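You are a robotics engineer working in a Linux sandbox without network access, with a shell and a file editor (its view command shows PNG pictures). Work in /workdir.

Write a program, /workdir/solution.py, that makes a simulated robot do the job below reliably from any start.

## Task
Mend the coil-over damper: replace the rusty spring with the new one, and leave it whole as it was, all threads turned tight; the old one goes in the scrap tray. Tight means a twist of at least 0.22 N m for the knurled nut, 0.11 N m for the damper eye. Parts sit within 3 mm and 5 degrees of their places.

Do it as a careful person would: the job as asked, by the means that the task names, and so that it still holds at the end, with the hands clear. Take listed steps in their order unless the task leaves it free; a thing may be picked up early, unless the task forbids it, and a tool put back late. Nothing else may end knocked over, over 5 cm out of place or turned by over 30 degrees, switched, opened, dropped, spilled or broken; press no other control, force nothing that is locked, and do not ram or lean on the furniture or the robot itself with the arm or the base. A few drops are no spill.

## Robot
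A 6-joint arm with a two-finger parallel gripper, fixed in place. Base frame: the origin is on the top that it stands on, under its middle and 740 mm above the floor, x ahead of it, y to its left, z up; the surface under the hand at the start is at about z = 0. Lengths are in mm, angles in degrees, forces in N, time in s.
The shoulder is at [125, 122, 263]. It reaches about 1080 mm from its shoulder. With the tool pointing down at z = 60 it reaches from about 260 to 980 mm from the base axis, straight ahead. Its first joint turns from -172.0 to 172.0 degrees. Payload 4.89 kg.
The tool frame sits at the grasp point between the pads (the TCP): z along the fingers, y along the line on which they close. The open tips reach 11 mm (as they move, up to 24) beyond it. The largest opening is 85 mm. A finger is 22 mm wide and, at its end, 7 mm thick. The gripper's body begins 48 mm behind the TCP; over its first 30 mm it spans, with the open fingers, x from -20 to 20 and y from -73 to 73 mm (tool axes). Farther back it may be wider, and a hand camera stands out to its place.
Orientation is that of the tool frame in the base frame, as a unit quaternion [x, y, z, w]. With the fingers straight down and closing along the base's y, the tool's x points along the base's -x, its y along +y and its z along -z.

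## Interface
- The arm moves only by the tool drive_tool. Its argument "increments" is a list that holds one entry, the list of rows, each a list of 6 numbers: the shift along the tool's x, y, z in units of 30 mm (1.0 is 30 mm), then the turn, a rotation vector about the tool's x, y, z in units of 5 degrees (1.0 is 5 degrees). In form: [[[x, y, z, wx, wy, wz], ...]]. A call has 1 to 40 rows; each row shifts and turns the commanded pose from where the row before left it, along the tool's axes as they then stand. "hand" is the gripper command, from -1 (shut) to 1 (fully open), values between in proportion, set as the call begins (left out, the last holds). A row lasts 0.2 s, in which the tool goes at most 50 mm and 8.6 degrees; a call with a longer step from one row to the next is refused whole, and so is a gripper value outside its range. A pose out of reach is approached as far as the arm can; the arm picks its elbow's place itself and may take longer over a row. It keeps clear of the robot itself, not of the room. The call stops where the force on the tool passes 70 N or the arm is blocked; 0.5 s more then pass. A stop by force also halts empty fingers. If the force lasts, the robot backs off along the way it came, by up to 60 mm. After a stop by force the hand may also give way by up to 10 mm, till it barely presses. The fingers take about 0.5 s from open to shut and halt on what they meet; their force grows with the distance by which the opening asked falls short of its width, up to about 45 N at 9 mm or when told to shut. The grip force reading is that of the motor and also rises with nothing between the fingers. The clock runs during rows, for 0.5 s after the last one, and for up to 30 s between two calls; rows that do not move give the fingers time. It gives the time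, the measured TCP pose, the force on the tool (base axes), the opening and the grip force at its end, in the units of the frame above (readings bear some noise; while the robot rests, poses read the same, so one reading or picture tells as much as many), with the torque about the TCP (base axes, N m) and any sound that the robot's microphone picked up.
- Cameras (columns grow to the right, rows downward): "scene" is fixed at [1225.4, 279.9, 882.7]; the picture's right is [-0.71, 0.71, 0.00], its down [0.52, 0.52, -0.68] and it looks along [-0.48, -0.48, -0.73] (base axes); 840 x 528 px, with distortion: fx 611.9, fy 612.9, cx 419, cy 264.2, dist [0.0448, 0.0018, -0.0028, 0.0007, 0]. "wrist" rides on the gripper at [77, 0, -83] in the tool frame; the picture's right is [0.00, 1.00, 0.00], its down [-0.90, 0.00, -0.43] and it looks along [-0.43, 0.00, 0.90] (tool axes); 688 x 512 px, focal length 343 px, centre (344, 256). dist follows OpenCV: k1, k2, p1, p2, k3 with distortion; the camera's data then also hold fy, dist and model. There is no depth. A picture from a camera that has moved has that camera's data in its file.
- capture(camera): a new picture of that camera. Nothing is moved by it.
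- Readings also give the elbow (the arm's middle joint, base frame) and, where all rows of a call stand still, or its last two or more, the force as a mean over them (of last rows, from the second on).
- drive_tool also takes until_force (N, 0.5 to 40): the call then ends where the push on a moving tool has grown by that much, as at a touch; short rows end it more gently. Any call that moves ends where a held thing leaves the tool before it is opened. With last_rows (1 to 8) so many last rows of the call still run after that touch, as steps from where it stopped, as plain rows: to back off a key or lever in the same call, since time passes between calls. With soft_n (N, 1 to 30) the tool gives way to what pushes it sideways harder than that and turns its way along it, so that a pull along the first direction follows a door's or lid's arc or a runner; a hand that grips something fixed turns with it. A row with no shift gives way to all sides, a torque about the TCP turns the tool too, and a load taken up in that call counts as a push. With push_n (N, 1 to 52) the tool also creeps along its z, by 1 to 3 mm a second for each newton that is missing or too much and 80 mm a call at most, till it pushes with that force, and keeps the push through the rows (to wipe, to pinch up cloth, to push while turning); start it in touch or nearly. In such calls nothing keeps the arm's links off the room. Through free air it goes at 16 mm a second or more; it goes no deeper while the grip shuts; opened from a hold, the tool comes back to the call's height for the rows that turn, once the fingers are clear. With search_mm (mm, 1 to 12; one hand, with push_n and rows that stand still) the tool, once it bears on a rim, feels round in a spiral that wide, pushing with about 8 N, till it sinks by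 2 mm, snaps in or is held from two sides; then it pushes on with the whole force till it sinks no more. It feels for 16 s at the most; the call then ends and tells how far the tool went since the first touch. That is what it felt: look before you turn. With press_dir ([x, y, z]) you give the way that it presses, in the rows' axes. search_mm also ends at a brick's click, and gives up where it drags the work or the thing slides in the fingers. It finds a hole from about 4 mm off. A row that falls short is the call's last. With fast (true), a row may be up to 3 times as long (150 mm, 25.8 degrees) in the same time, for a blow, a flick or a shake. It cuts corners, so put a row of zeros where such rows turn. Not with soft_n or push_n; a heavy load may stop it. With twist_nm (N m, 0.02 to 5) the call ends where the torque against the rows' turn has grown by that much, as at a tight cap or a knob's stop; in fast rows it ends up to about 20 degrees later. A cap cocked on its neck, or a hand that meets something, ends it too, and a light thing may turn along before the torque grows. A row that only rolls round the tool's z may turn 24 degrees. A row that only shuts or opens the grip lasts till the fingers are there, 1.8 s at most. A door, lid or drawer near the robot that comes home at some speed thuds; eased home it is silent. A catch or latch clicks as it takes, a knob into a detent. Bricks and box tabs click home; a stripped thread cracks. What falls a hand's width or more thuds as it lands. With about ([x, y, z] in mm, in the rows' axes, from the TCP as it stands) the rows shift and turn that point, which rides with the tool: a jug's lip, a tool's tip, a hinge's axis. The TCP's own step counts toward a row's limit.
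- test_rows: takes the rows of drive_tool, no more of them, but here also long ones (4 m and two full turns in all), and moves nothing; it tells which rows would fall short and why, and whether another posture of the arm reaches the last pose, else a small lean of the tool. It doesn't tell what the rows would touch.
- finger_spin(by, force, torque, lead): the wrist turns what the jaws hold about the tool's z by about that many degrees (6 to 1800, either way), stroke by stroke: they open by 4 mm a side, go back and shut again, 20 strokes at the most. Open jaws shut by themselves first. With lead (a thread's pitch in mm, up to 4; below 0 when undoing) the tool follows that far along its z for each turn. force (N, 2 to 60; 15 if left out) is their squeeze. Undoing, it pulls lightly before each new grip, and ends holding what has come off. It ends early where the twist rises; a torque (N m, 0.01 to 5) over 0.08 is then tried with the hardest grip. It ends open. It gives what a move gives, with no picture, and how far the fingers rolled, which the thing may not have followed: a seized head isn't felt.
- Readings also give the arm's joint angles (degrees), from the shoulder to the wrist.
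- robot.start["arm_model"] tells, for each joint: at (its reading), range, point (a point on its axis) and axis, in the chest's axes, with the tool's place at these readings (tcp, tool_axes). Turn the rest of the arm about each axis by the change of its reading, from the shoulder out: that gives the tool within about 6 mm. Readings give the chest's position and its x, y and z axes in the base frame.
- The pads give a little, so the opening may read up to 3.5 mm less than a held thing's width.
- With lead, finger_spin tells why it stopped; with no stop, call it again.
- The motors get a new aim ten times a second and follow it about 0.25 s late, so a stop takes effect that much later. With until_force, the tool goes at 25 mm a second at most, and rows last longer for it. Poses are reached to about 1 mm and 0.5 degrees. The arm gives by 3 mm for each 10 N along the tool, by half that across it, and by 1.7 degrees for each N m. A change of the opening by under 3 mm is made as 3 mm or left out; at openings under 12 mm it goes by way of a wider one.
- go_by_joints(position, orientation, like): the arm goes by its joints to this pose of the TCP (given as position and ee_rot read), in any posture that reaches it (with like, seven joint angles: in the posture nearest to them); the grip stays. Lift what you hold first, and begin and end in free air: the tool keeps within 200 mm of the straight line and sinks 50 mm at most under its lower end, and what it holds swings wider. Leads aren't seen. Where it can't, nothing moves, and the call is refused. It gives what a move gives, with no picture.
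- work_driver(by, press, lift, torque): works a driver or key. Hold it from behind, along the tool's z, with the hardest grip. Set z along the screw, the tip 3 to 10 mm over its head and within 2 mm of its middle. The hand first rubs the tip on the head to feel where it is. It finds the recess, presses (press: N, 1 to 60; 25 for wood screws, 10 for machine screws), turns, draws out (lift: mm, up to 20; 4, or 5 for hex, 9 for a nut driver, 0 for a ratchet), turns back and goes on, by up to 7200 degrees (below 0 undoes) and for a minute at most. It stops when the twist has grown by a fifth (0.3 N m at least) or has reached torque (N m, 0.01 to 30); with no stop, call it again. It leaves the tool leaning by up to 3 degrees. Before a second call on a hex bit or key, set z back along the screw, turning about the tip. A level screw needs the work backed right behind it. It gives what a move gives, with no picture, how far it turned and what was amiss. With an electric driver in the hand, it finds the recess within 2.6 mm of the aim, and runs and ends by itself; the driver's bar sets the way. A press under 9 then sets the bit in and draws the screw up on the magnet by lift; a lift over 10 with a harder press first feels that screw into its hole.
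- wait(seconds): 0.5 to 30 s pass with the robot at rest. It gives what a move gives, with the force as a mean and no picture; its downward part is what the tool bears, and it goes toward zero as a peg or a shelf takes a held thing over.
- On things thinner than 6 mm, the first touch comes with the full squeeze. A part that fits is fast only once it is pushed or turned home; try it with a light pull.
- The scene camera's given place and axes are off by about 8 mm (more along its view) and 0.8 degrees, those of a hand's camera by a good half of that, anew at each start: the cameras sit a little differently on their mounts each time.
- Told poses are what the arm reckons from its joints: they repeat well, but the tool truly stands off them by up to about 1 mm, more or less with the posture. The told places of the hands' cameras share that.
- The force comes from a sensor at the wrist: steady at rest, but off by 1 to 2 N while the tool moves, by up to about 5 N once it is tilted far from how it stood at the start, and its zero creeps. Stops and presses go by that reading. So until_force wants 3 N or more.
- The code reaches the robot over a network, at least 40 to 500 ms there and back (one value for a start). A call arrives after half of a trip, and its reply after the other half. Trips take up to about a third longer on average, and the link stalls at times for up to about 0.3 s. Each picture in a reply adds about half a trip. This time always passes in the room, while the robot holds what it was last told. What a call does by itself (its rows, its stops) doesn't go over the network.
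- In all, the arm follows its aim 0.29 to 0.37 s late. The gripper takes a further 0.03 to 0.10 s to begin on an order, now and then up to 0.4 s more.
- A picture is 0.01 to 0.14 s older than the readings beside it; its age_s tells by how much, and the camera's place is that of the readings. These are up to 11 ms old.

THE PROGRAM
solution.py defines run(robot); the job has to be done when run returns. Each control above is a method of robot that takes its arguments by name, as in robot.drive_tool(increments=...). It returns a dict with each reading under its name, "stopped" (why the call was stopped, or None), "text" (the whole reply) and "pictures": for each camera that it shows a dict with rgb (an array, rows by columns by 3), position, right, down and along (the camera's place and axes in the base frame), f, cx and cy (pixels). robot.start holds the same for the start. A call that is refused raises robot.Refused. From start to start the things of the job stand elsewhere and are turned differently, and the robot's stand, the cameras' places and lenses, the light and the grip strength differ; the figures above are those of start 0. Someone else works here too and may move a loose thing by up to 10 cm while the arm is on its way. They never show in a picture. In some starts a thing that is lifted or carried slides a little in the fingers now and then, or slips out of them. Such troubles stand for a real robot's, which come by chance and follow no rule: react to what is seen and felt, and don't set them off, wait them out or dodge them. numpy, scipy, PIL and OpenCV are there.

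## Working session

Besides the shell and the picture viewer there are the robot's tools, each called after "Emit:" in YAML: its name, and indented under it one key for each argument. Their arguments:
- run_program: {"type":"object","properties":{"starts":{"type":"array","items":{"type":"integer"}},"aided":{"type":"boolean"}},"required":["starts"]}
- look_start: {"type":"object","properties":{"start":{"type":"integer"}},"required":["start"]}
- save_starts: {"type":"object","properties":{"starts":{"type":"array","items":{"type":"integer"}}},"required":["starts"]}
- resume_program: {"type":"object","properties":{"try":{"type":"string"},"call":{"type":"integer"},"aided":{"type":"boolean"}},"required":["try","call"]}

Start 0 reads:
time_s: 0.0
position: [530.0, -99.7, 467.7]
ee_rot: [0.0, 1.0, 0.0, 0.0]
wrist_force: [0.2, 0.0, 0.0]
ft_torque: [0.0, 0.04, 0.0]
finger_gap: 85.2
grasp_force: 0.1
joint angles: [-28.2, -4.0, 0.0, 90.7, 86.7, 90.0, -28.2]
elbow: [36.9, 20.0, 687.0]
chest position: [-0.1, -0.0, 262.9]
chest axes: [[1.0, 0.0, 0.0], [0.0, 1.0, 0.0], [0.0, 0.0, 1.0]]
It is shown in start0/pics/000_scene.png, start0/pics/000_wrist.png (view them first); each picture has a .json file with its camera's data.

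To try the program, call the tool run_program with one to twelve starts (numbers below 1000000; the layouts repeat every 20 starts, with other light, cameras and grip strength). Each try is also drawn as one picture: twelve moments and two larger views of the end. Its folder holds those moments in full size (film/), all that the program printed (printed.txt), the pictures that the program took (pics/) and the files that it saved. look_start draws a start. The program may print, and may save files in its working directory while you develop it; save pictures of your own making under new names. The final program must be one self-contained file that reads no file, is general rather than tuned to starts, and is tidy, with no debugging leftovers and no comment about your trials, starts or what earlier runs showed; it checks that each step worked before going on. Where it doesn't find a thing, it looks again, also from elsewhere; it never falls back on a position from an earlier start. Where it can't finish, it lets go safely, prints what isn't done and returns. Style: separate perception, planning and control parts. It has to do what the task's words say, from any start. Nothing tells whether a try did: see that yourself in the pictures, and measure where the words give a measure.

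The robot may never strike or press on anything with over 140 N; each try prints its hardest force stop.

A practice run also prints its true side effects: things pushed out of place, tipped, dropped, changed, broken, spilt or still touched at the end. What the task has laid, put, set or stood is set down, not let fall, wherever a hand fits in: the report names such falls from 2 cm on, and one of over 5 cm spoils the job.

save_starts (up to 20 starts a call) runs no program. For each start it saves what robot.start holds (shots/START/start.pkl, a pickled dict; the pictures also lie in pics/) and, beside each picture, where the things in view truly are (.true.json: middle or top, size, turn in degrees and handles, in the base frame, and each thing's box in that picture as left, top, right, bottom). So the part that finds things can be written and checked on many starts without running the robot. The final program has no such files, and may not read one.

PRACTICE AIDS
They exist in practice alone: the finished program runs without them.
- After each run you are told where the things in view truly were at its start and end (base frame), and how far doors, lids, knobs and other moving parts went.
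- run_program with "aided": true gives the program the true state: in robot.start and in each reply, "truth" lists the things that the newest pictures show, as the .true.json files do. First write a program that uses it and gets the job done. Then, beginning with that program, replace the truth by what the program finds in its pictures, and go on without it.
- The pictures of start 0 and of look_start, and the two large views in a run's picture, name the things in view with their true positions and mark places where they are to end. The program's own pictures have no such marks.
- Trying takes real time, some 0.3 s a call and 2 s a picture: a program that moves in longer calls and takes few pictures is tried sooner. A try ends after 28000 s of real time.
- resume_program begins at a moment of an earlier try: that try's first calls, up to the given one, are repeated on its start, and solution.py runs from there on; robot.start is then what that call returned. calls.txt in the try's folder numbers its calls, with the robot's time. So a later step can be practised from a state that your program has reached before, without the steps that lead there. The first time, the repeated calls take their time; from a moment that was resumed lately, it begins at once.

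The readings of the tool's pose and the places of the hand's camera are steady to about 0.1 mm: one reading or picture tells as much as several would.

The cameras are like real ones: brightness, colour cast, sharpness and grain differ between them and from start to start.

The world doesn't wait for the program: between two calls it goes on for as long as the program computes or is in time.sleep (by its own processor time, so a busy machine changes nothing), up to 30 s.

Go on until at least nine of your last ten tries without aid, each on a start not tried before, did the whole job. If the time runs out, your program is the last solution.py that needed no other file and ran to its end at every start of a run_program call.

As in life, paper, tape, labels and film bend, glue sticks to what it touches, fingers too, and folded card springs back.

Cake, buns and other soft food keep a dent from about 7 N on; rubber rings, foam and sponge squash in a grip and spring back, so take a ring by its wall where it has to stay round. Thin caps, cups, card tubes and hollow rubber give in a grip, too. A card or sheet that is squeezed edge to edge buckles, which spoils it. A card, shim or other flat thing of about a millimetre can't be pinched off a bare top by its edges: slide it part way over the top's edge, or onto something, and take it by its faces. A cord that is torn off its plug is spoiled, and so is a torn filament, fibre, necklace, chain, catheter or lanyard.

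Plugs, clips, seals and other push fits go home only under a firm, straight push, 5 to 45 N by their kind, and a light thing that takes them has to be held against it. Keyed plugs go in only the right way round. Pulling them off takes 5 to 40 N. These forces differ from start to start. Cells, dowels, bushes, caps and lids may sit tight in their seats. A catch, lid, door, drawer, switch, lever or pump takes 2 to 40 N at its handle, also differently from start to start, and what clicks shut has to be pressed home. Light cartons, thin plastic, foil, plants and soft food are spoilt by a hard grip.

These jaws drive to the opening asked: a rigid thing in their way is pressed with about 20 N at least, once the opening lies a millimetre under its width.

```bash
cd /workdir; ls -laR . | head -50; cat start0/pics/*.json; nproc; free -g; python3 -V
```

```text
.:
total 16
drwxr-xr-x  4 agent agent 4096 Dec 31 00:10 .
drwxr-xr-x 22 root  root  4096 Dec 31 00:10 ..
drwxr-xr-x  2 agent agent 4096 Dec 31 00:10 pics
drwxr-xr-x  3 agent agent 4096 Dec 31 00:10 start0

./pics:
total 8
drwxr-xr-x 2 agent agent 4096 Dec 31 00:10 .
drwxr-xr-x 4 agent agent 4096 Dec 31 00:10 ..

./start0:
total 12
drwxr-xr-x 3 agent agent 4096 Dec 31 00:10 .
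drwxr-xr-x 4 agent agent 4096 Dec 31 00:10 ..
drwxr-xr-x 2 agent agent 4096 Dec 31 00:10 pics

./start0/pics:
total 1008
drwxr-xr-x 2 agent agent   4096 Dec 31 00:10 .
drwxr-xr-x 3 agent agent   4096 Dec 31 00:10 ..
-rw-r--r-- 1 agent agent    272 Jan  1  1970 000_scene.json
-rw-r--r-- 1 agent agent 613298 Jan  1  1970 000_scene.png
-rw-r--r-- 1 agent agent    192 Jan  1  1970 000_wrist.json
-rw-r--r-- 1 agent agent 398362 Jan  1  1970 000_wrist.png
{"position": [1225.4, 279.9, 882.7], "right": [-0.7054, 0.7088, 0.0], "down": [0.5195, 0.517, -0.6802], "along": [-0.4822, -0.4798, -0.733], "f": 611.9, "cx": 419.0, "cy": 264.2, "fy": 612.9, "dist": [0.0448, 0.0018, -0.0028, 0.0007, 0], "model": "radial", "age_s": 0.096}{"position": [453.2, -99.9, 550.7], "right": [0.0007, 1.0, -0.0009], "down": [0.9018, -0.0003, 0.432], "along": [0.432, -0.0012, -0.9018], "f": 342.6, "cx": 344.0, "cy": 256.0, "age_s": 0.053}2
               total        used        free      shared  buff/cache   available
Mem:               3           0           3           0           0           3
Swap:              0           0           0
Python 3.13.15
```

View /workdir/start0/pics/000_scene.png

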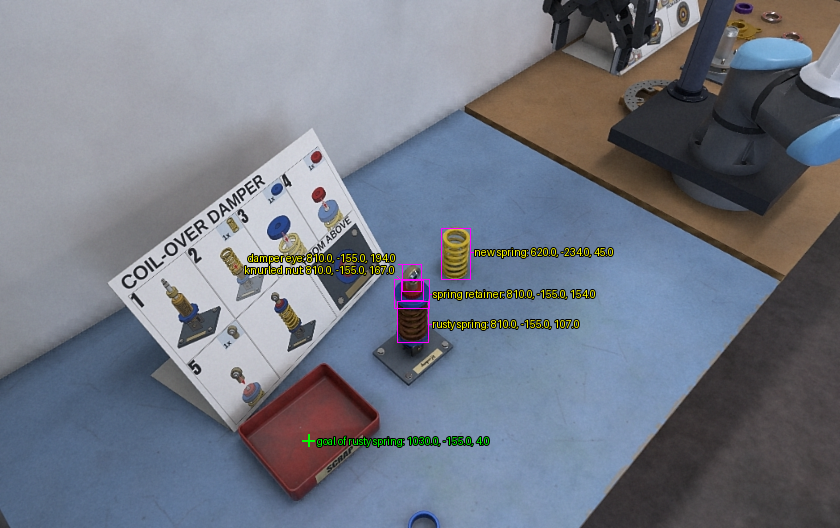

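View /workdir/start0/pics/000_wrist.png

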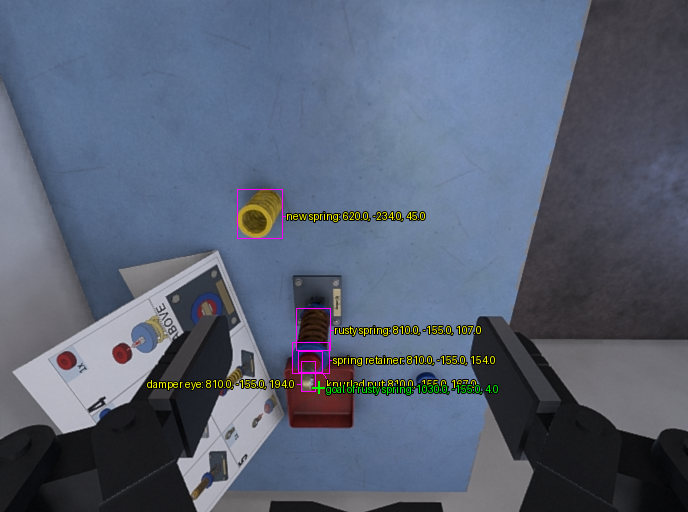

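Emit:
save_starts:
  starts: [0,1,2,3,4,5,6,7,8,9,10,11,12,13,14,15,16,17,18,19]

```text
shots/0: start.pkl, pics/000_scene.true.json, pics/000_wrist.true.json
shots/1: start.pkl, pics/000_scene.true.json, pics/000_wrist.true.json
shots/2: start.pkl, pics/000_scene.true.json, pics/000_wrist.true.json
shots/3: start.pkl, pics/000_scene.true.json, pics/000_wrist.true.json
shots/4: start.pkl, pics/000_scene.true.json, pics/000_wrist.true.json
shots/5: start.pkl, pics/000_scene.true.json, pics/000_wrist.true.json
shots/6: start.pkl, pics/000_scene.true.json, pics/000_wrist.true.json
shots/7: start.pkl, pics/000_scene.true.json, pics/000_wrist.true.json
shots/8: start.pkl, pics/000_scene.true.json, pics/000_wrist.true.json
shots/9: start.pkl, pics/000_scene.true.json, pics/000_wrist.true.json
shots/10: start.pkl, pics/000_scene.true.json, pics/000_wrist.true.json
shots/11: start.pkl, pics/000_scene.true.json, pics/000_wrist.true.json
shots/12: start.pkl, pics/000_scene.true.json, pics/000_wrist.true.json
shots/13: start.pkl, pics/000_scene.true.json, pics/000_wrist.true.json
shots/14: start.pkl, pics/000_scene.true.json, pics/000_wrist.true.json
shots/15: start.pkl, pics/000_scene.true.json, pics/000_wrist.true.json
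shots/16: start.pkl, pics/000_scene.true.json, pics/000_wrist.true.json
shots/17: start.pkl, pics/000_scene.true.json, pics/000_wrist.true.json
shots/18: start.pkl, pics/000_scene.true.json, pics/000_wrist.true.json
shots/19: start.pkl, pics/000_scene.true.json, pics/000_wrist.true.json
```

```bash
cd /workdir; ls -R shots | head -30; cat shots/0/pics/*.true.json; python3 -c "
import pickle
d=pickle.load(open('shots/0/start.pkl','rb'))
for k,v in d.items():
    if k!='pictures': print(k,':',v)
for k,v in d['pictures'].items():
    print(k,{a:(b if a!='rgb' else b.shape) for a,b in v.items()})
"; pip list 2>/dev/null
```

```text
shots:
0
1
10
11
12
13
14
15
16
17
18
19
2
3
4
5
6
7
8
9

shots/0:
pics
start.pkl

shots/0/pics:
000_scene.json
000_scene.png
000_scene.true.json
{"time_s": 0.0, "things": [{"name": "new spring", "centre": [620.0, -234.0, 45.0], "size": [53.0, 53.0, 91.0], "yaw": -122.0, "tilt": 0, "foot_top_z": [-1.0, 91.0], "box": [441, 228, 470, 279]}, {"name": "spring retainer", "centre": [810.0, -155.0, 154.0], "size": [54.0, 54.0, 16.0], "yaw": 180.0, "tilt": 0, "foot_top_z": [146.0, 162.0], "box": [394, 279, 429, 308]}, {"name": "knurled nut", "centre": [810.0, -155.0, 167.0], "size": [34.0, 34.0, 10.0], "yaw": -180.0, "tilt": 0, "foot_top_z": [162.0, 172.0], "box": [401, 280, 423, 300]}, {"name": "damper eye", "centre": [810.0, -155.0, 194.0], "size": [29.0, 18.0, 42.0], "yaw": 180.0, "tilt": 0, "foot_top_z": [173.0, 216.0], "box": [402, 264, 421, 291]}, {"name": "rusty spring", "centre": [810.0, -155.0, 107.0], "size": [53.0, 53.0, 91.0], "yaw": 180.0, "tilt": 0, "foot_top_z": [61.0, 153.0], "box": [397, 301, 428, 342]}, {"name": "scrap tray", "top": [1030.0, -155.0, 4.0], "size": [164.0, 134.0], "yaw": 180.0}]}{"time_s": 0.0, "things": [{"name": "new spring",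 "centre": [620.0, -234.0, 45.0], "size": [53.0, 53.0, 91.0], "yaw": -122.0, "tilt": 0, "foot_top_z": [-1.0, 91.0], "box": [237, 189, 282, 238]}, {"name": "spring retainer", "centre": [810.0, -155.0, 154.0], "size": [54.0, 54.0, 16.0], "yaw": 180.0, "tilt": 0, "foot_top_z": [146.0, 162.0], "box": [292, 342, 329, 373]}, {"name": "knurled nut", "centre": [810.0, -155.0, 167.0], "size": [34.0, 34.0, 10.0], "yaw": -180.0, "tilt": 0, "foot_top_z": [162.0, 172.0], "box": [298, 351, 322, 372]}, {"name": "damper eye", "centre": [810.0, -155.0, 194.0], "size": [29.0, 18.0, 42.0], "yaw": 180.0, "tilt": 0, "foot_top_z": [173.0, 216.0], "box": [301, 361, 315, 391]}, {"name": "rusty spring", "centre": [810.0, -155.0, 107.0], "size": [53.0, 53.0, 91.0], "yaw": 180.0, "tilt": 0, "foot_top_z": [61.0, 153.0], "box": [296, 308, 330, 350]}, {"name": "scrap tray", "top": [1030.0, -155.0, 4.0], "size": [164.0, 134.0], "yaw": 180.0}]}stopped : None
text : time_s: 0.0
position: [530.0, -99.7, 467.7]
ee_rot: [0.0, 1.0, 0.0, 0.0]
wrist_force: [0.2, 0.0, 0.0]
ft_torque: [0.0, 0.04, 0.0]
finger_gap: 85.2
grasp_force: 0.1
joint angles: [-28.2, -4.0, 0.0, 90.7, 86.7, 90.0, -28.2]
elbow: [36.9, 20.0, 687.0]
chest position: [-0.1, -0.0, 262.9]
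chest axes: [[1.0, 0.0, 0.0], [0.0, 1.0, 0.0], [0.0, 0.0, 1.0]]
time_s : 0.0
position : [530.0, -99.7, 467.7]
ee_rot : [0.0, 1.0, 0.0, 0.0]
wrist_force : [0.2, 0.0, 0.0]
ft_torque : [0.0, 0.04, 0.0]
finger_gap : 85.2
grasp_force : 0.1
joint angles : [-28.2, -4.0, 0.0, 90.7, 86.7, 90.0, -28.2]
elbow : [36.9, 20.0, 687.0]
chest position : [-0.1, -0.0, 262.9]
chest axes : [[1.0, 0.0, 0.0], [0.0, 1.0, 0.0], [0.0, 0.0, 1.0]]
arm_model : {'at': [-28.19, -4.04, 0.0, 90.72, 86.67, 89.98, -28.21], 'range': [[-170.0, 170.0], [-95.0, 112.0], [0.0, 0.0], [2.0, 164.0], [-66.0, 273.0], [-170.0, 170.0], [-175.0, 175.0]], 'point': [[60.0, 0.0, 0.0], [125.2, 121.6, 0.0], [125.2, 121.6, 0.0], [36.9, 20.3, 424.0], [381.8, -164.5, 446.7], [441.8, -52.6, 446.7], [530.0, -99.8, 346.7]], 'axis': [[0.0, 0.0, 1.0], [0.4723, 0.8814, 0.0], [0.0, 0.0, 0.0], [0.4723, 0.8814, 0.0], [-0.4723, -0.8814, 0.0], [-0.8814, 0.4723, 0.0], [0.0001, 0.0003, -1.0]], 'slides': [False, False, False, False, False, False, False], 'tcp': [530.0, -99.7, 204.7], 'tool_axes': [[-1.0, -0.0005, -0.0001], [-0.0005, 1.0, 0.0003], [0.0001, 0.0003, -1.0]]}
scene {'position': array([1225.4,  279.9,  882.7]), 'right': array([-0.7054,  0.7088,  0.    ]), 'down': array([ 0.5195,  0.517 , -0.6802]), 'along': array([-0.4822, -0.4798, -0.733 ]), 'f': 611.9, 'cx': 419.0, 'cy': 264.2, 'fy': 612.9, 'dist': array([ 0.0448,  0.0018, -0.0028,  0.0007,  0.    ]), 'model': 'radial', 'age_s': 0.096, 'rgb': (528, 840, 3)}
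wrist {'position': array([453.2, -99.9, 550.7]), 'right': array([ 7.e-04,  1.e+00, -9.e-04]), 'down': array([ 9.018e-01, -3.000e-04,  4.320e-01]), 'along': array([ 0.432 , -0.0012, -0.9018]), 'f': 342.6, 'cx': 344.0, 'cy': 256.0, 'age_s': 0.053, 'rgb': (512, 688, 3)}
```

```bash
cd /workdir; python3 -c "
import pickle,json,numpy as np
from PIL import Image
for s in range(20):
    d=pickle.load(open(f'shots/{s}/start.pkl','rb'))
    t=json.load(open(f'shots/{s}/pics/000_scene.true.json'))
    t2=json.load(open(f'shots/{s}/pics/000_wrist.true.json'))
    print(s,d['position'],d['ee_rot'],d['chest position'],d['pictures']['scene']['position'],d['pictures']['scene']['rgb'].shape,d['pictures']['wrist']['rgb'].shape,d['pictures']['wrist']['f'],d['pictures']['wrist'].get('dist'), len(t['things']),len(t2['things']))
    for th in t['things']:
        print('    ',th['name'],th.get('centre',th.get('top')),th['size'],th['yaw'],th.get('foot_top_z'))
for cam in ['scene','wrist']:
  for part in range(2):
    ims=[Image.fromarray(pickle.load(open(f'shots/{s}/start.pkl','rb'))['pictures'][cam]['rgb']).resize((560,380)) for s in range(part*10,part*10+10)]
    W=Image.new('RGB',(560*3,380*4))
    for i,im in enumerate(ims): W.paste(im,((i%3)*560,(i//3)*380))
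    W.save(f'pics/m_{cam}{part}.png')
"; python3 -c "
import cv2,scipy,numpy;print(cv2.__version__,scipy.__version__,numpy.__version__)
import matplotlib"
```

```text
0 [530.0, -99.7, 467.7] [0.0, 1.0, 0.0, 0.0] [-0.1, -0.0, 262.9] [1225.4  279.9  882.7] (528, 840, 3) (512, 688, 3) 342.6 None 6 6
     new spring [620.0, -234.0, 45.0] [53.0, 53.0, 91.0] -122.0 [-1.0, 91.0]
     spring retainer [810.0, -155.0, 154.0] [54.0, 54.0, 16.0] 180.0 [146.0, 162.0]
     knurled nut [810.0, -155.0, 167.0] [34.0, 34.0, 10.0] -180.0 [162.0, 172.0]
     damper eye [810.0, -155.0, 194.0] [29.0, 18.0, 42.0] 180.0 [173.0, 216.0]
     rusty spring [810.0, -155.0, 107.0] [53.0, 53.0, 91.0] 180.0 [61.0, 153.0]
     scrap tray [1030.0, -155.0, 4.0] [164.0, 134.0] 180.0 None
1 [424.0, 131.3, 489.8] [0.001, 1.0, 0.0, 0.0] [0.1, 0.2, 263.0] [1204.4  383.1  901.5] (528, 840, 3) (512, 688, 3) 342.6 None 6 6
     new spring [873.0, -232.0, 45.0] [53.0, 53.0, 91.0] 87.0 [-1.0, 91.0]
     spring retainer [810.0, -155.0, 154.0] [54.0, 54.0, 16.0] 180.0 [146.0, 162.0]
     knurled nut [810.0, -155.0, 167.0] [34.0, 34.0, 10.0] 180.0 [162.0, 172.0]
     damper eye [810.0, -155.0, 194.0] [29.0, 18.0, 42.0] 180.0 [173.0, 216.0]
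     rusty spring [810.0, -155.0, 107.0] [53.0, 53.0, 91.0] 180.0 [61.0, 153.0]
     scrap tray [1030.0, -155.0, 4.0] [164.0, 134.0] 180.0 None
2 [413.6, -354.6, 448.9] [0.0, 1.0, 0.0, 0.0] [-0.2, 0.0, 263.1] [399.7 340.  991.8] (528, 840, 3) (512, 688, 3) 342.6 None 6 6
     new spring [726.0, -62.0, 45.0] [53.0, 53.0, 91.0] -7.0 [-1.0, 91.0]
     spring retainer [810.0, -155.0, 154.0] [54.0, 54.0, 16.0] 180.0 [146.0, 162.0]
     knurled nut [810.0, -155.0, 167.0] [34.0, 34.0, 10.0] -180.0 [162.0, 172.0]
     damper eye [810.0, -155.0, 194.0] [29.0, 18.0, 42.0] 180.0 [173.0, 216.0]
     rusty spring [810.0, -155.0, 107.0] [53.0, 53.0, 91.0] 180.0 [61.0, 153.0]
     scrap tray [1030.0, -155.0, 4.0] [164.0, 134.0] 180.0 None
3 [444.9, -246.1, 430.9] [0.0, 1.0, 0.0, 0.001] [0.1, -0.0, 263.0] [ 872.5  199.8 1062.8] (528, 840, 3) (512, 688, 3) 342.6 None 6 6
     new spring [688.0, -204.0, 45.0] [53.0, 53.0, 91.0] 62.0 [-1.0, 91.0]
     spring retainer [810.0, -205.0, 154.0] [54.0, 54.0, 16.0] 180.0 [146.0, 162.0]
     knurled nut [810.0, -205.0, 167.0] [34.0, 34.0, 10.0] -180.0 [162.0, 172.0]
     damper eye [810.0, -205.0, 194.0] [29.0, 18.0, 42.0] 180.0 [173.0, 216.0]
     rusty spring [810.0, -205.0, 107.0] [53.0, 53.0, 91.0] 180.0 [61.0, 153.0]
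     scrap tray [1030.0, -205.0, 4.0] [164.0, 134.0] 180.0 None
4 [444.2, 73.0, 407.0] [0.0, 1.0, 0.0, 0.0] [0.1, -0.0, 263.0] [ 780.   129.6 1058.9] (528, 840, 3) (512, 688, 3) 342.6 None 6 6
     new spring [574.0, -364.0, 45.0] [53.0, 53.0, 91.0] 57.0 [-1.0, 91.0]
     spring retainer [760.0, -155.0, 154.0] [54.0, 54.0, 16.0] 180.0 [146.0, 162.0]
     knurled nut [760.0, -155.0, 167.0] [34.0, 34.0, 10.0] -180.0 [162.0, 172.0]
     damper eye [760.0, -155.0, 194.0] [29.0, 18.0, 42.0] 180.0 [173.0, 216.0]
     rusty spring [760.0, -155.0, 107.0] [53.0, 53.0, 91.0] 180.0 [61.0, 153.0]
     scrap tray [980.0, -155.0, 4.0] [164.0, 134.0] 180.0 None
5 [461.8, 227.8, 462.2] [0.0, 1.0, 0.001, 0.001] [0.0, -0.0, 263.1] [1223.2  466.3  872.4] (528, 840, 3) (512, 688, 3) 342.6 None 6 6
     new spring [680.0, -186.0, 45.0] [53.0, 53.0, 91.0] 88.0 [-1.0, 91.0]
     spring retainer [810.0, -155.0, 154.0] [54.0, 54.0, 16.0] 180.0 [146.0, 162.0]
     knurled nut [810.0, -155.0, 167.0] [34.0, 34.0, 10.0] -180.0 [162.0, 172.0]
     damper eye [810.0, -155.0, 194.0] [29.0, 18.0, 42.0] 180.0 [173.0, 216.0]
     rusty spring [810.0, -155.0, 107.0] [53.0, 53.0, 91.0] 180.0 [61.0, 153.0]
     scrap tray [1030.0, -155.0, 4.0] [164.0, 134.0] 180.0 None
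6 [542.4, -207.4, 441.3] [0.0, 1.0, 0.0, 0.0] [-0.1, -0.1, 262.9] [ 914.1  168.4 1054.2] (528, 840, 3) (512, 688, 3) 342.6 None 6 6
     new spring [652.0, -125.0, 45.0] [53.0, 53.0, 91.0] 157.0 [-1.0, 91.0]
     spring retainer [810.0, -155.0, 154.0] [54.0, 54.0, 16.0] 180.0 [146.0, 162.0]
     knurled nut [810.0, -155.0, 167.0] [34.0, 34.0, 10.0] 180.0 [162.0, 172.0]
     damper eye [810.0, -155.0, 194.0] [29.0, 18.0, 42.0] 180.0 [173.0, 216.0]
     rusty spring [810.0, -155.0, 107.0] [53.0, 53.0, 91.0] 180.0 [61.0, 153.0]
     scrap tray [1030.0, -155.0, 4.0] [164.0, 134.0] 180.0 None
7 [303.7, -432.9, 411.1] [0.0, 1.0, 0.0, 0.0] [0.1, 0.1, 263.0] [1268.4  149.   901. ] (528, 840, 3) (512, 688, 3) 342.6 None 6 6
     new spring [631.0, -202.0, 45.0] [53.0, 53.0, 91.0] 86.0 [-1.0, 91.0]
     spring retainer [760.0, -155.0, 154.0] [54.0, 54.0, 16.0] 180.0 [146.0, 162.0]
     knurled nut [760.0, -155.0, 167.0] [34.0, 34.0, 10.0] 180.0 [162.0, 172.0]
     damper eye [760.0, -155.0, 194.0] [29.0, 18.0, 42.0] 180.0 [173.0, 216.0]
     rusty spring [760.0, -155.0, 107.0] [53.0, 53.0, 91.0] 180.0 [61.0, 153.0]
     scrap tray [980.0, -155.0, 4.0] [164.0, 134.0] 180.0 None
8 [108.8, -518.4, 481.0] [0.0, 1.0, 0.0, 0.0] [-0.0, 0.2, 263.1] [ 792.7 -593.1 1069.1] (528, 840, 3) (512, 688, 3) 342.6 None 6 6
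     new spring [265.0, -485.0, 45.0] [53.0, 53.0, 91.0] -49.0 [-1.0, 91.0]
     spring retainer [463.0, -682.0, 154.0] [54.0, 54.0, 16.0] 135.0 [146.0, 162.0]
     knurled nut [463.0, -682.0, 167.0] [34.0, 34.0, 10.0] 135.0 [162.0, 172.0]
     damper eye [463.0, -682.0, 194.0] [29.0, 18.0, 42.0] 135.0 [173.0, 216.0]
     rusty spring [463.0, -682.0, 107.0] [53.0, 53.0, 91.0] 135.0 [61.0, 153.0]
     scrap tray [619.0, -838.0, 4.0] [164.0, 134.0] 135.0 None
9 [493.7, 232.6, 442.8] [-0.001, 1.0, 0.001, 0.001] [-0.1, -0.1, 262.9] [1004.6  169.1 1099. ] (528, 840, 3) (512, 688, 3) 342.6 None 6 6
     new spring [856.0, -249.0, 45.0] [53.0, 53.0, 91.0] -123.0 [-1.0, 91.0]
     spring retainer [810.0, -155.0, 154.0] [54.0, 54.0, 16.0] 180.0 [146.0, 162.0]
     knurled nut [810.0, -155.0, 167.0] [34.0, 34.0, 10.0] -180.0 [162.0, 172.0]
     damper eye [810.0, -155.0, 194.0] [29.0, 18.0, 42.0] 180.0 [173.0, 216.0]
     rusty spring [810.0, -155.0, 107.0] [53.0, 53.0, 91.0] 180.0 [61.0, 153.0]
     scrap tray [1030.0, -155.0, 4.0] [164.0, 134.0] 180.0 None
10 [320.2, -460.0, 446.9] [0.0, 1.0, 0.0, 0.0] [-0.3, 0.0, 263.0] [1242.7  298.7  969.9] (528, 840, 3) (512, 688, 3) 342.6 None 6 6
     new spring [602.0, -58.0, 45.0] [53.0, 53.0, 91.0] 106.0 [-1.0, 91.0]
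     spring retainer [810.0, -155.0, 154.0] [54.0, 54.0, 16.0] 180.0 [146.0, 162.0]
     knurled nut [810.0, -155.0, 167.0] [34.0, 34.0, 10.0] -180.0 [162.0, 172.0]
     damper eye [810.0, -155.0, 194.0] [29.0, 18.0, 42.0] 180.0 [173.0, 216.0]
     rusty spring [810.0, -155.0, 107.0] [53.0, 53.0, 91.0] 180.0 [61.0, 153.0]
     scrap tray [1030.0, -155.0, 4.0] [164.0, 134.0] 180.0 None
11 [499.7, -122.0, 398.9] [-0.001, 1.0, 0.0, -0.001] [-0.0, -0.1, 263.1] [ 724.1   85.8 1072.1] (528, 840, 3) (512, 688, 3) 342.6 None 6 6
     new spring [747.0, -263.0, 45.0] [53.0, 53.0, 91.0] 128.0 [-1.0, 91.0]
     spring retainer [810.0, -155.0, 154.0] [54.0, 54.0, 16.0] 180.0 [146.0, 162.0]
     knurled nut [810.0, -155.0, 167.0] [34.0, 34.0, 10.0] -180.0 [162.0, 172.0]
     damper eye [810.0, -155.0, 194.0] [29.0, 18.0, 42.0] 180.0 [173.0, 216.0]
     rusty spring [810.0, -155.0, 107.0] [53.0, 53.0, 91.0] 180.0 [61.0, 153.0]
     scrap tray [1030.0, -155.0, 4.0] [164.0, 134.0] 180.0 None
12 [558.8, -37.1, 403.9] [0.0, 1.0, 0.0, 0.0] [-0.1, -0.1, 262.9] [ 762.3  254.6 1056.9] (528, 840, 3) (512, 688, 3) 342.6 None 6 6
     new spring [790.0, -37.0, 45.0] [53.0, 53.0, 91.0] 141.0 [-1.0, 91.0]
     spring retainer [760.0, -155.0, 154.0] [54.0, 54.0, 16.0] 180.0 [146.0, 162.0]
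     knurled nut [760.0, -155.0, 167.0] [34.0, 34.0, 10.0] -180.0 [162.0, 172.0]
     damper eye [760.0, -155.0, 194.0] [29.0, 18.0, 42.0] 180.0 [173.0, 216.0]
     rusty spring [760.0, -155.0, 107.0] [53.0, 53.0, 91.0] 180.0 [61.0, 153.0]
     scrap tray [980.0, -155.0, 4.0] [164.0, 134.0] 180.0 None
13 [517.5, 340.2, 403.1] [-0.001, 1.0, 0.001, 0.0] [-0.1, 0.0, 263.0] [ 803.9  149.3 1167.6] (528, 840, 3) (512, 688, 3) 342.6 None 6 6
     new spring [660.0, -103.0, 45.0] [53.0, 53.0, 91.0] -126.0 [-1.0, 91.0]
     spring retainer [810.0, -155.0, 154.0] [54.0, 54.0, 16.0] 180.0 [146.0, 162.0]
     knurled nut [810.0, -155.0, 167.0] [34.0, 34.0, 10.0] 180.0 [162.0, 172.0]
     damper eye [810.0, -155.0, 194.0] [29.0, 18.0, 42.0] 180.0 [173.0, 216.0]
     rusty spring [810.0, -155.0, 107.0] [53.0, 53.0, 91.0] 180.0 [61.0, 153.0]
     scrap tray [1030.0, -155.0, 4.0] [164.0, 134.0] 180.0 None
14 [531.1, 211.8, 418.6] [0.0, 1.0, 0.001, 0.001] [0.2, 0.0, 262.9] [ 959.3  165.7 1061. ] (528, 840, 3) (512, 688, 3) 342.6 None 6 6
     new spring [667.0, -92.0, 45.0] [53.0, 53.0, 91.0] 84.0 [-1.0, 91.0]
     spring retainer [760.0, -155.0, 154.0] [54.0, 54.0, 16.0] 180.0 [146.0, 162.0]
     knurled nut [760.0, -155.0, 167.0] [34.0, 34.0, 10.0] -180.0 [162.0, 172.0]
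     damper eye [760.0, -155.0, 194.0] [29.0, 18.0, 42.0] 180.0 [173.0, 216.0]
     rusty spring [760.0, -155.0, 107.0] [53.0, 53.0, 91.0] 180.0 [61.0, 153.0]
     scrap tray [980.0, -155.0, 4.0] [164.0, 134.0] 180.0 None
15 [484.9, 327.2, 466.4] [0.002, 1.0, 0.001, -0.002] [-0.1, 0.0, 263.1] [ 502.9  177.  1138.4] (528, 840, 3) (512, 688, 3) 342.6 None 6 6
     new spring [890.0, -174.0, 45.0] [53.0, 53.0, 91.0] 108.0 [-1.0, 91.0]
     spring retainer [810.0, -155.0, 154.0] [54.0, 54.0, 16.0] 180.0 [146.0, 162.0]
     knurled nut [810.0, -155.0, 167.0] [34.0, 34.0, 10.0] 180.0 [162.0, 172.0]
     damper eye [810.0, -155.0, 194.0] [29.0, 18.0, 42.0] 180.0 [173.0, 216.0]
     rusty spring [810.0, -155.0, 107.0] [53.0, 53.0, 91.0] 180.0 [61.0, 153.0]
     scrap tray [1030.0, -155.0, 4.0] [164.0, 134.0] 180.0 None
16 [414.2, -201.9, 499.4] [0.0, 1.0, -0.001, -0.003] [0.1, -0.1, 263.0] [1290.6  222.   902.1] (528, 840, 3) (512, 688, 3) 342.6 None 6 6
     new spring [722.0, -128.0, 45.0] [53.0, 53.0, 91.0] -168.0 [-1.0, 91.0]
     spring retainer [810.0, -155.0, 154.0] [54.0, 54.0, 16.0] 180.0 [146.0, 162.0]
     knurled nut [810.0, -155.0, 167.0] [34.0, 34.0, 10.0] 180.0 [162.0, 172.0]
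     damper eye [810.0, -155.0, 194.0] [29.0, 18.0, 42.0] 180.0 [173.0, 216.0]
     rusty spring [810.0, -155.0, 107.0] [53.0, 53.0, 91.0] 180.0 [61.0, 153.0]
     scrap tray [1030.0, -155.0, 4.0] [164.0, 134.0] 180.0 None
17 [210.0, -398.3, 485.8] [0.001, 1.0, 0.001, -0.001] [0.1, -0.1, 263.1] [ 768.8 -552.4 1080.9] (528, 840, 3) (512, 688, 3) 342.6 None 6 6
     new spring [317.0, -496.0, 45.0] [53.0, 53.0, 91.0] -144.0 [-1.0, 91.0]
     spring retainer [463.0, -682.0, 154.0] [54.0, 54.0, 16.0] 135.0 [146.0, 162.0]
     knurled nut [463.0, -682.0, 167.0] [34.0, 34.0, 10.0] 135.0 [162.0, 172.0]
     damper eye [463.0, -682.0, 194.0] [29.0, 18.0, 42.0] 135.0 [173.0, 216.0]
     rusty spring [463.0, -682.0, 107.0] [53.0, 53.0, 91.0] 135.0 [61.0, 153.0]
     scrap tray [619.0, -838.0, 4.0] [164.0, 134.0] 135.0 None
18 [489.6, -344.3, 473.8] [0.0, 1.0, 0.0, 0.0] [-0.1, -0.1, 263.1] [ 973.7  187.3 1090.1] (528, 840, 3) (512, 688, 3) 342.6 None 6 6
     new spring [760.0, -33.0, 45.0] [53.0, 53.0, 91.0] -16.0 [-1.0, 91.0]
     spring retainer [810.0, -205.0, 154.0] [54.0, 54.0, 16.0] 180.0 [146.0, 162.0]
     knurled nut [810.0, -205.0, 167.0] [34.0, 34.0, 10.0] 180.0 [162.0, 172.0]
     damper eye [810.0, -205.0, 194.0] [29.0, 18.0, 42.0] 180.0 [173.0, 216.0]
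     rusty spring [810.0, -205.0, 107.0] [53.0, 53.0, 91.0] 180.0 [61.0, 153.0]
     scrap tray [1030.0, -205.0, 4.0] [164.0, 134.0] 180.0 None
19 [445.0, 64.5, 452.8] [0.0, 1.0, 0.0, 0.001] [-0.1, 0.1, 263.0] [ 880.6   29.1 1125.6] (528, 840, 3) (512, 688, 3) 342.6 None 6 6
     new spring [814.0, -69.0, 45.0] [53.0, 53.0, 91.0] -93.0 [-1.0, 91.0]
     spring retainer [760.0, -255.0, 154.0] [54.0, 54.0, 16.0] 180.0 [146.0, 162.0]
     knurled nut [760.0, -255.0, 167.0] [34.0, 34.0, 10.0] -180.0 [162.0, 172.0]
     damper eye [760.0, -255.0, 194.0] [29.0, 18.0, 42.0] 180.0 [173.0, 216.0]
     rusty spring [760.0, -255.0, 107.0] [53.0, 53.0, 91.0] 180.0 [61.0, 153.0]
     scrap tray [980.0, -255.0, 4.0] [164.0, 134.0] 180.0 None
4.12.0 1.16.1 2.3.5Traceback (most recent call last):
  File "<string>", line 3, in <module>
    import matplotlib
ModuleNotFoundError: No module named 'matplotlib'
```

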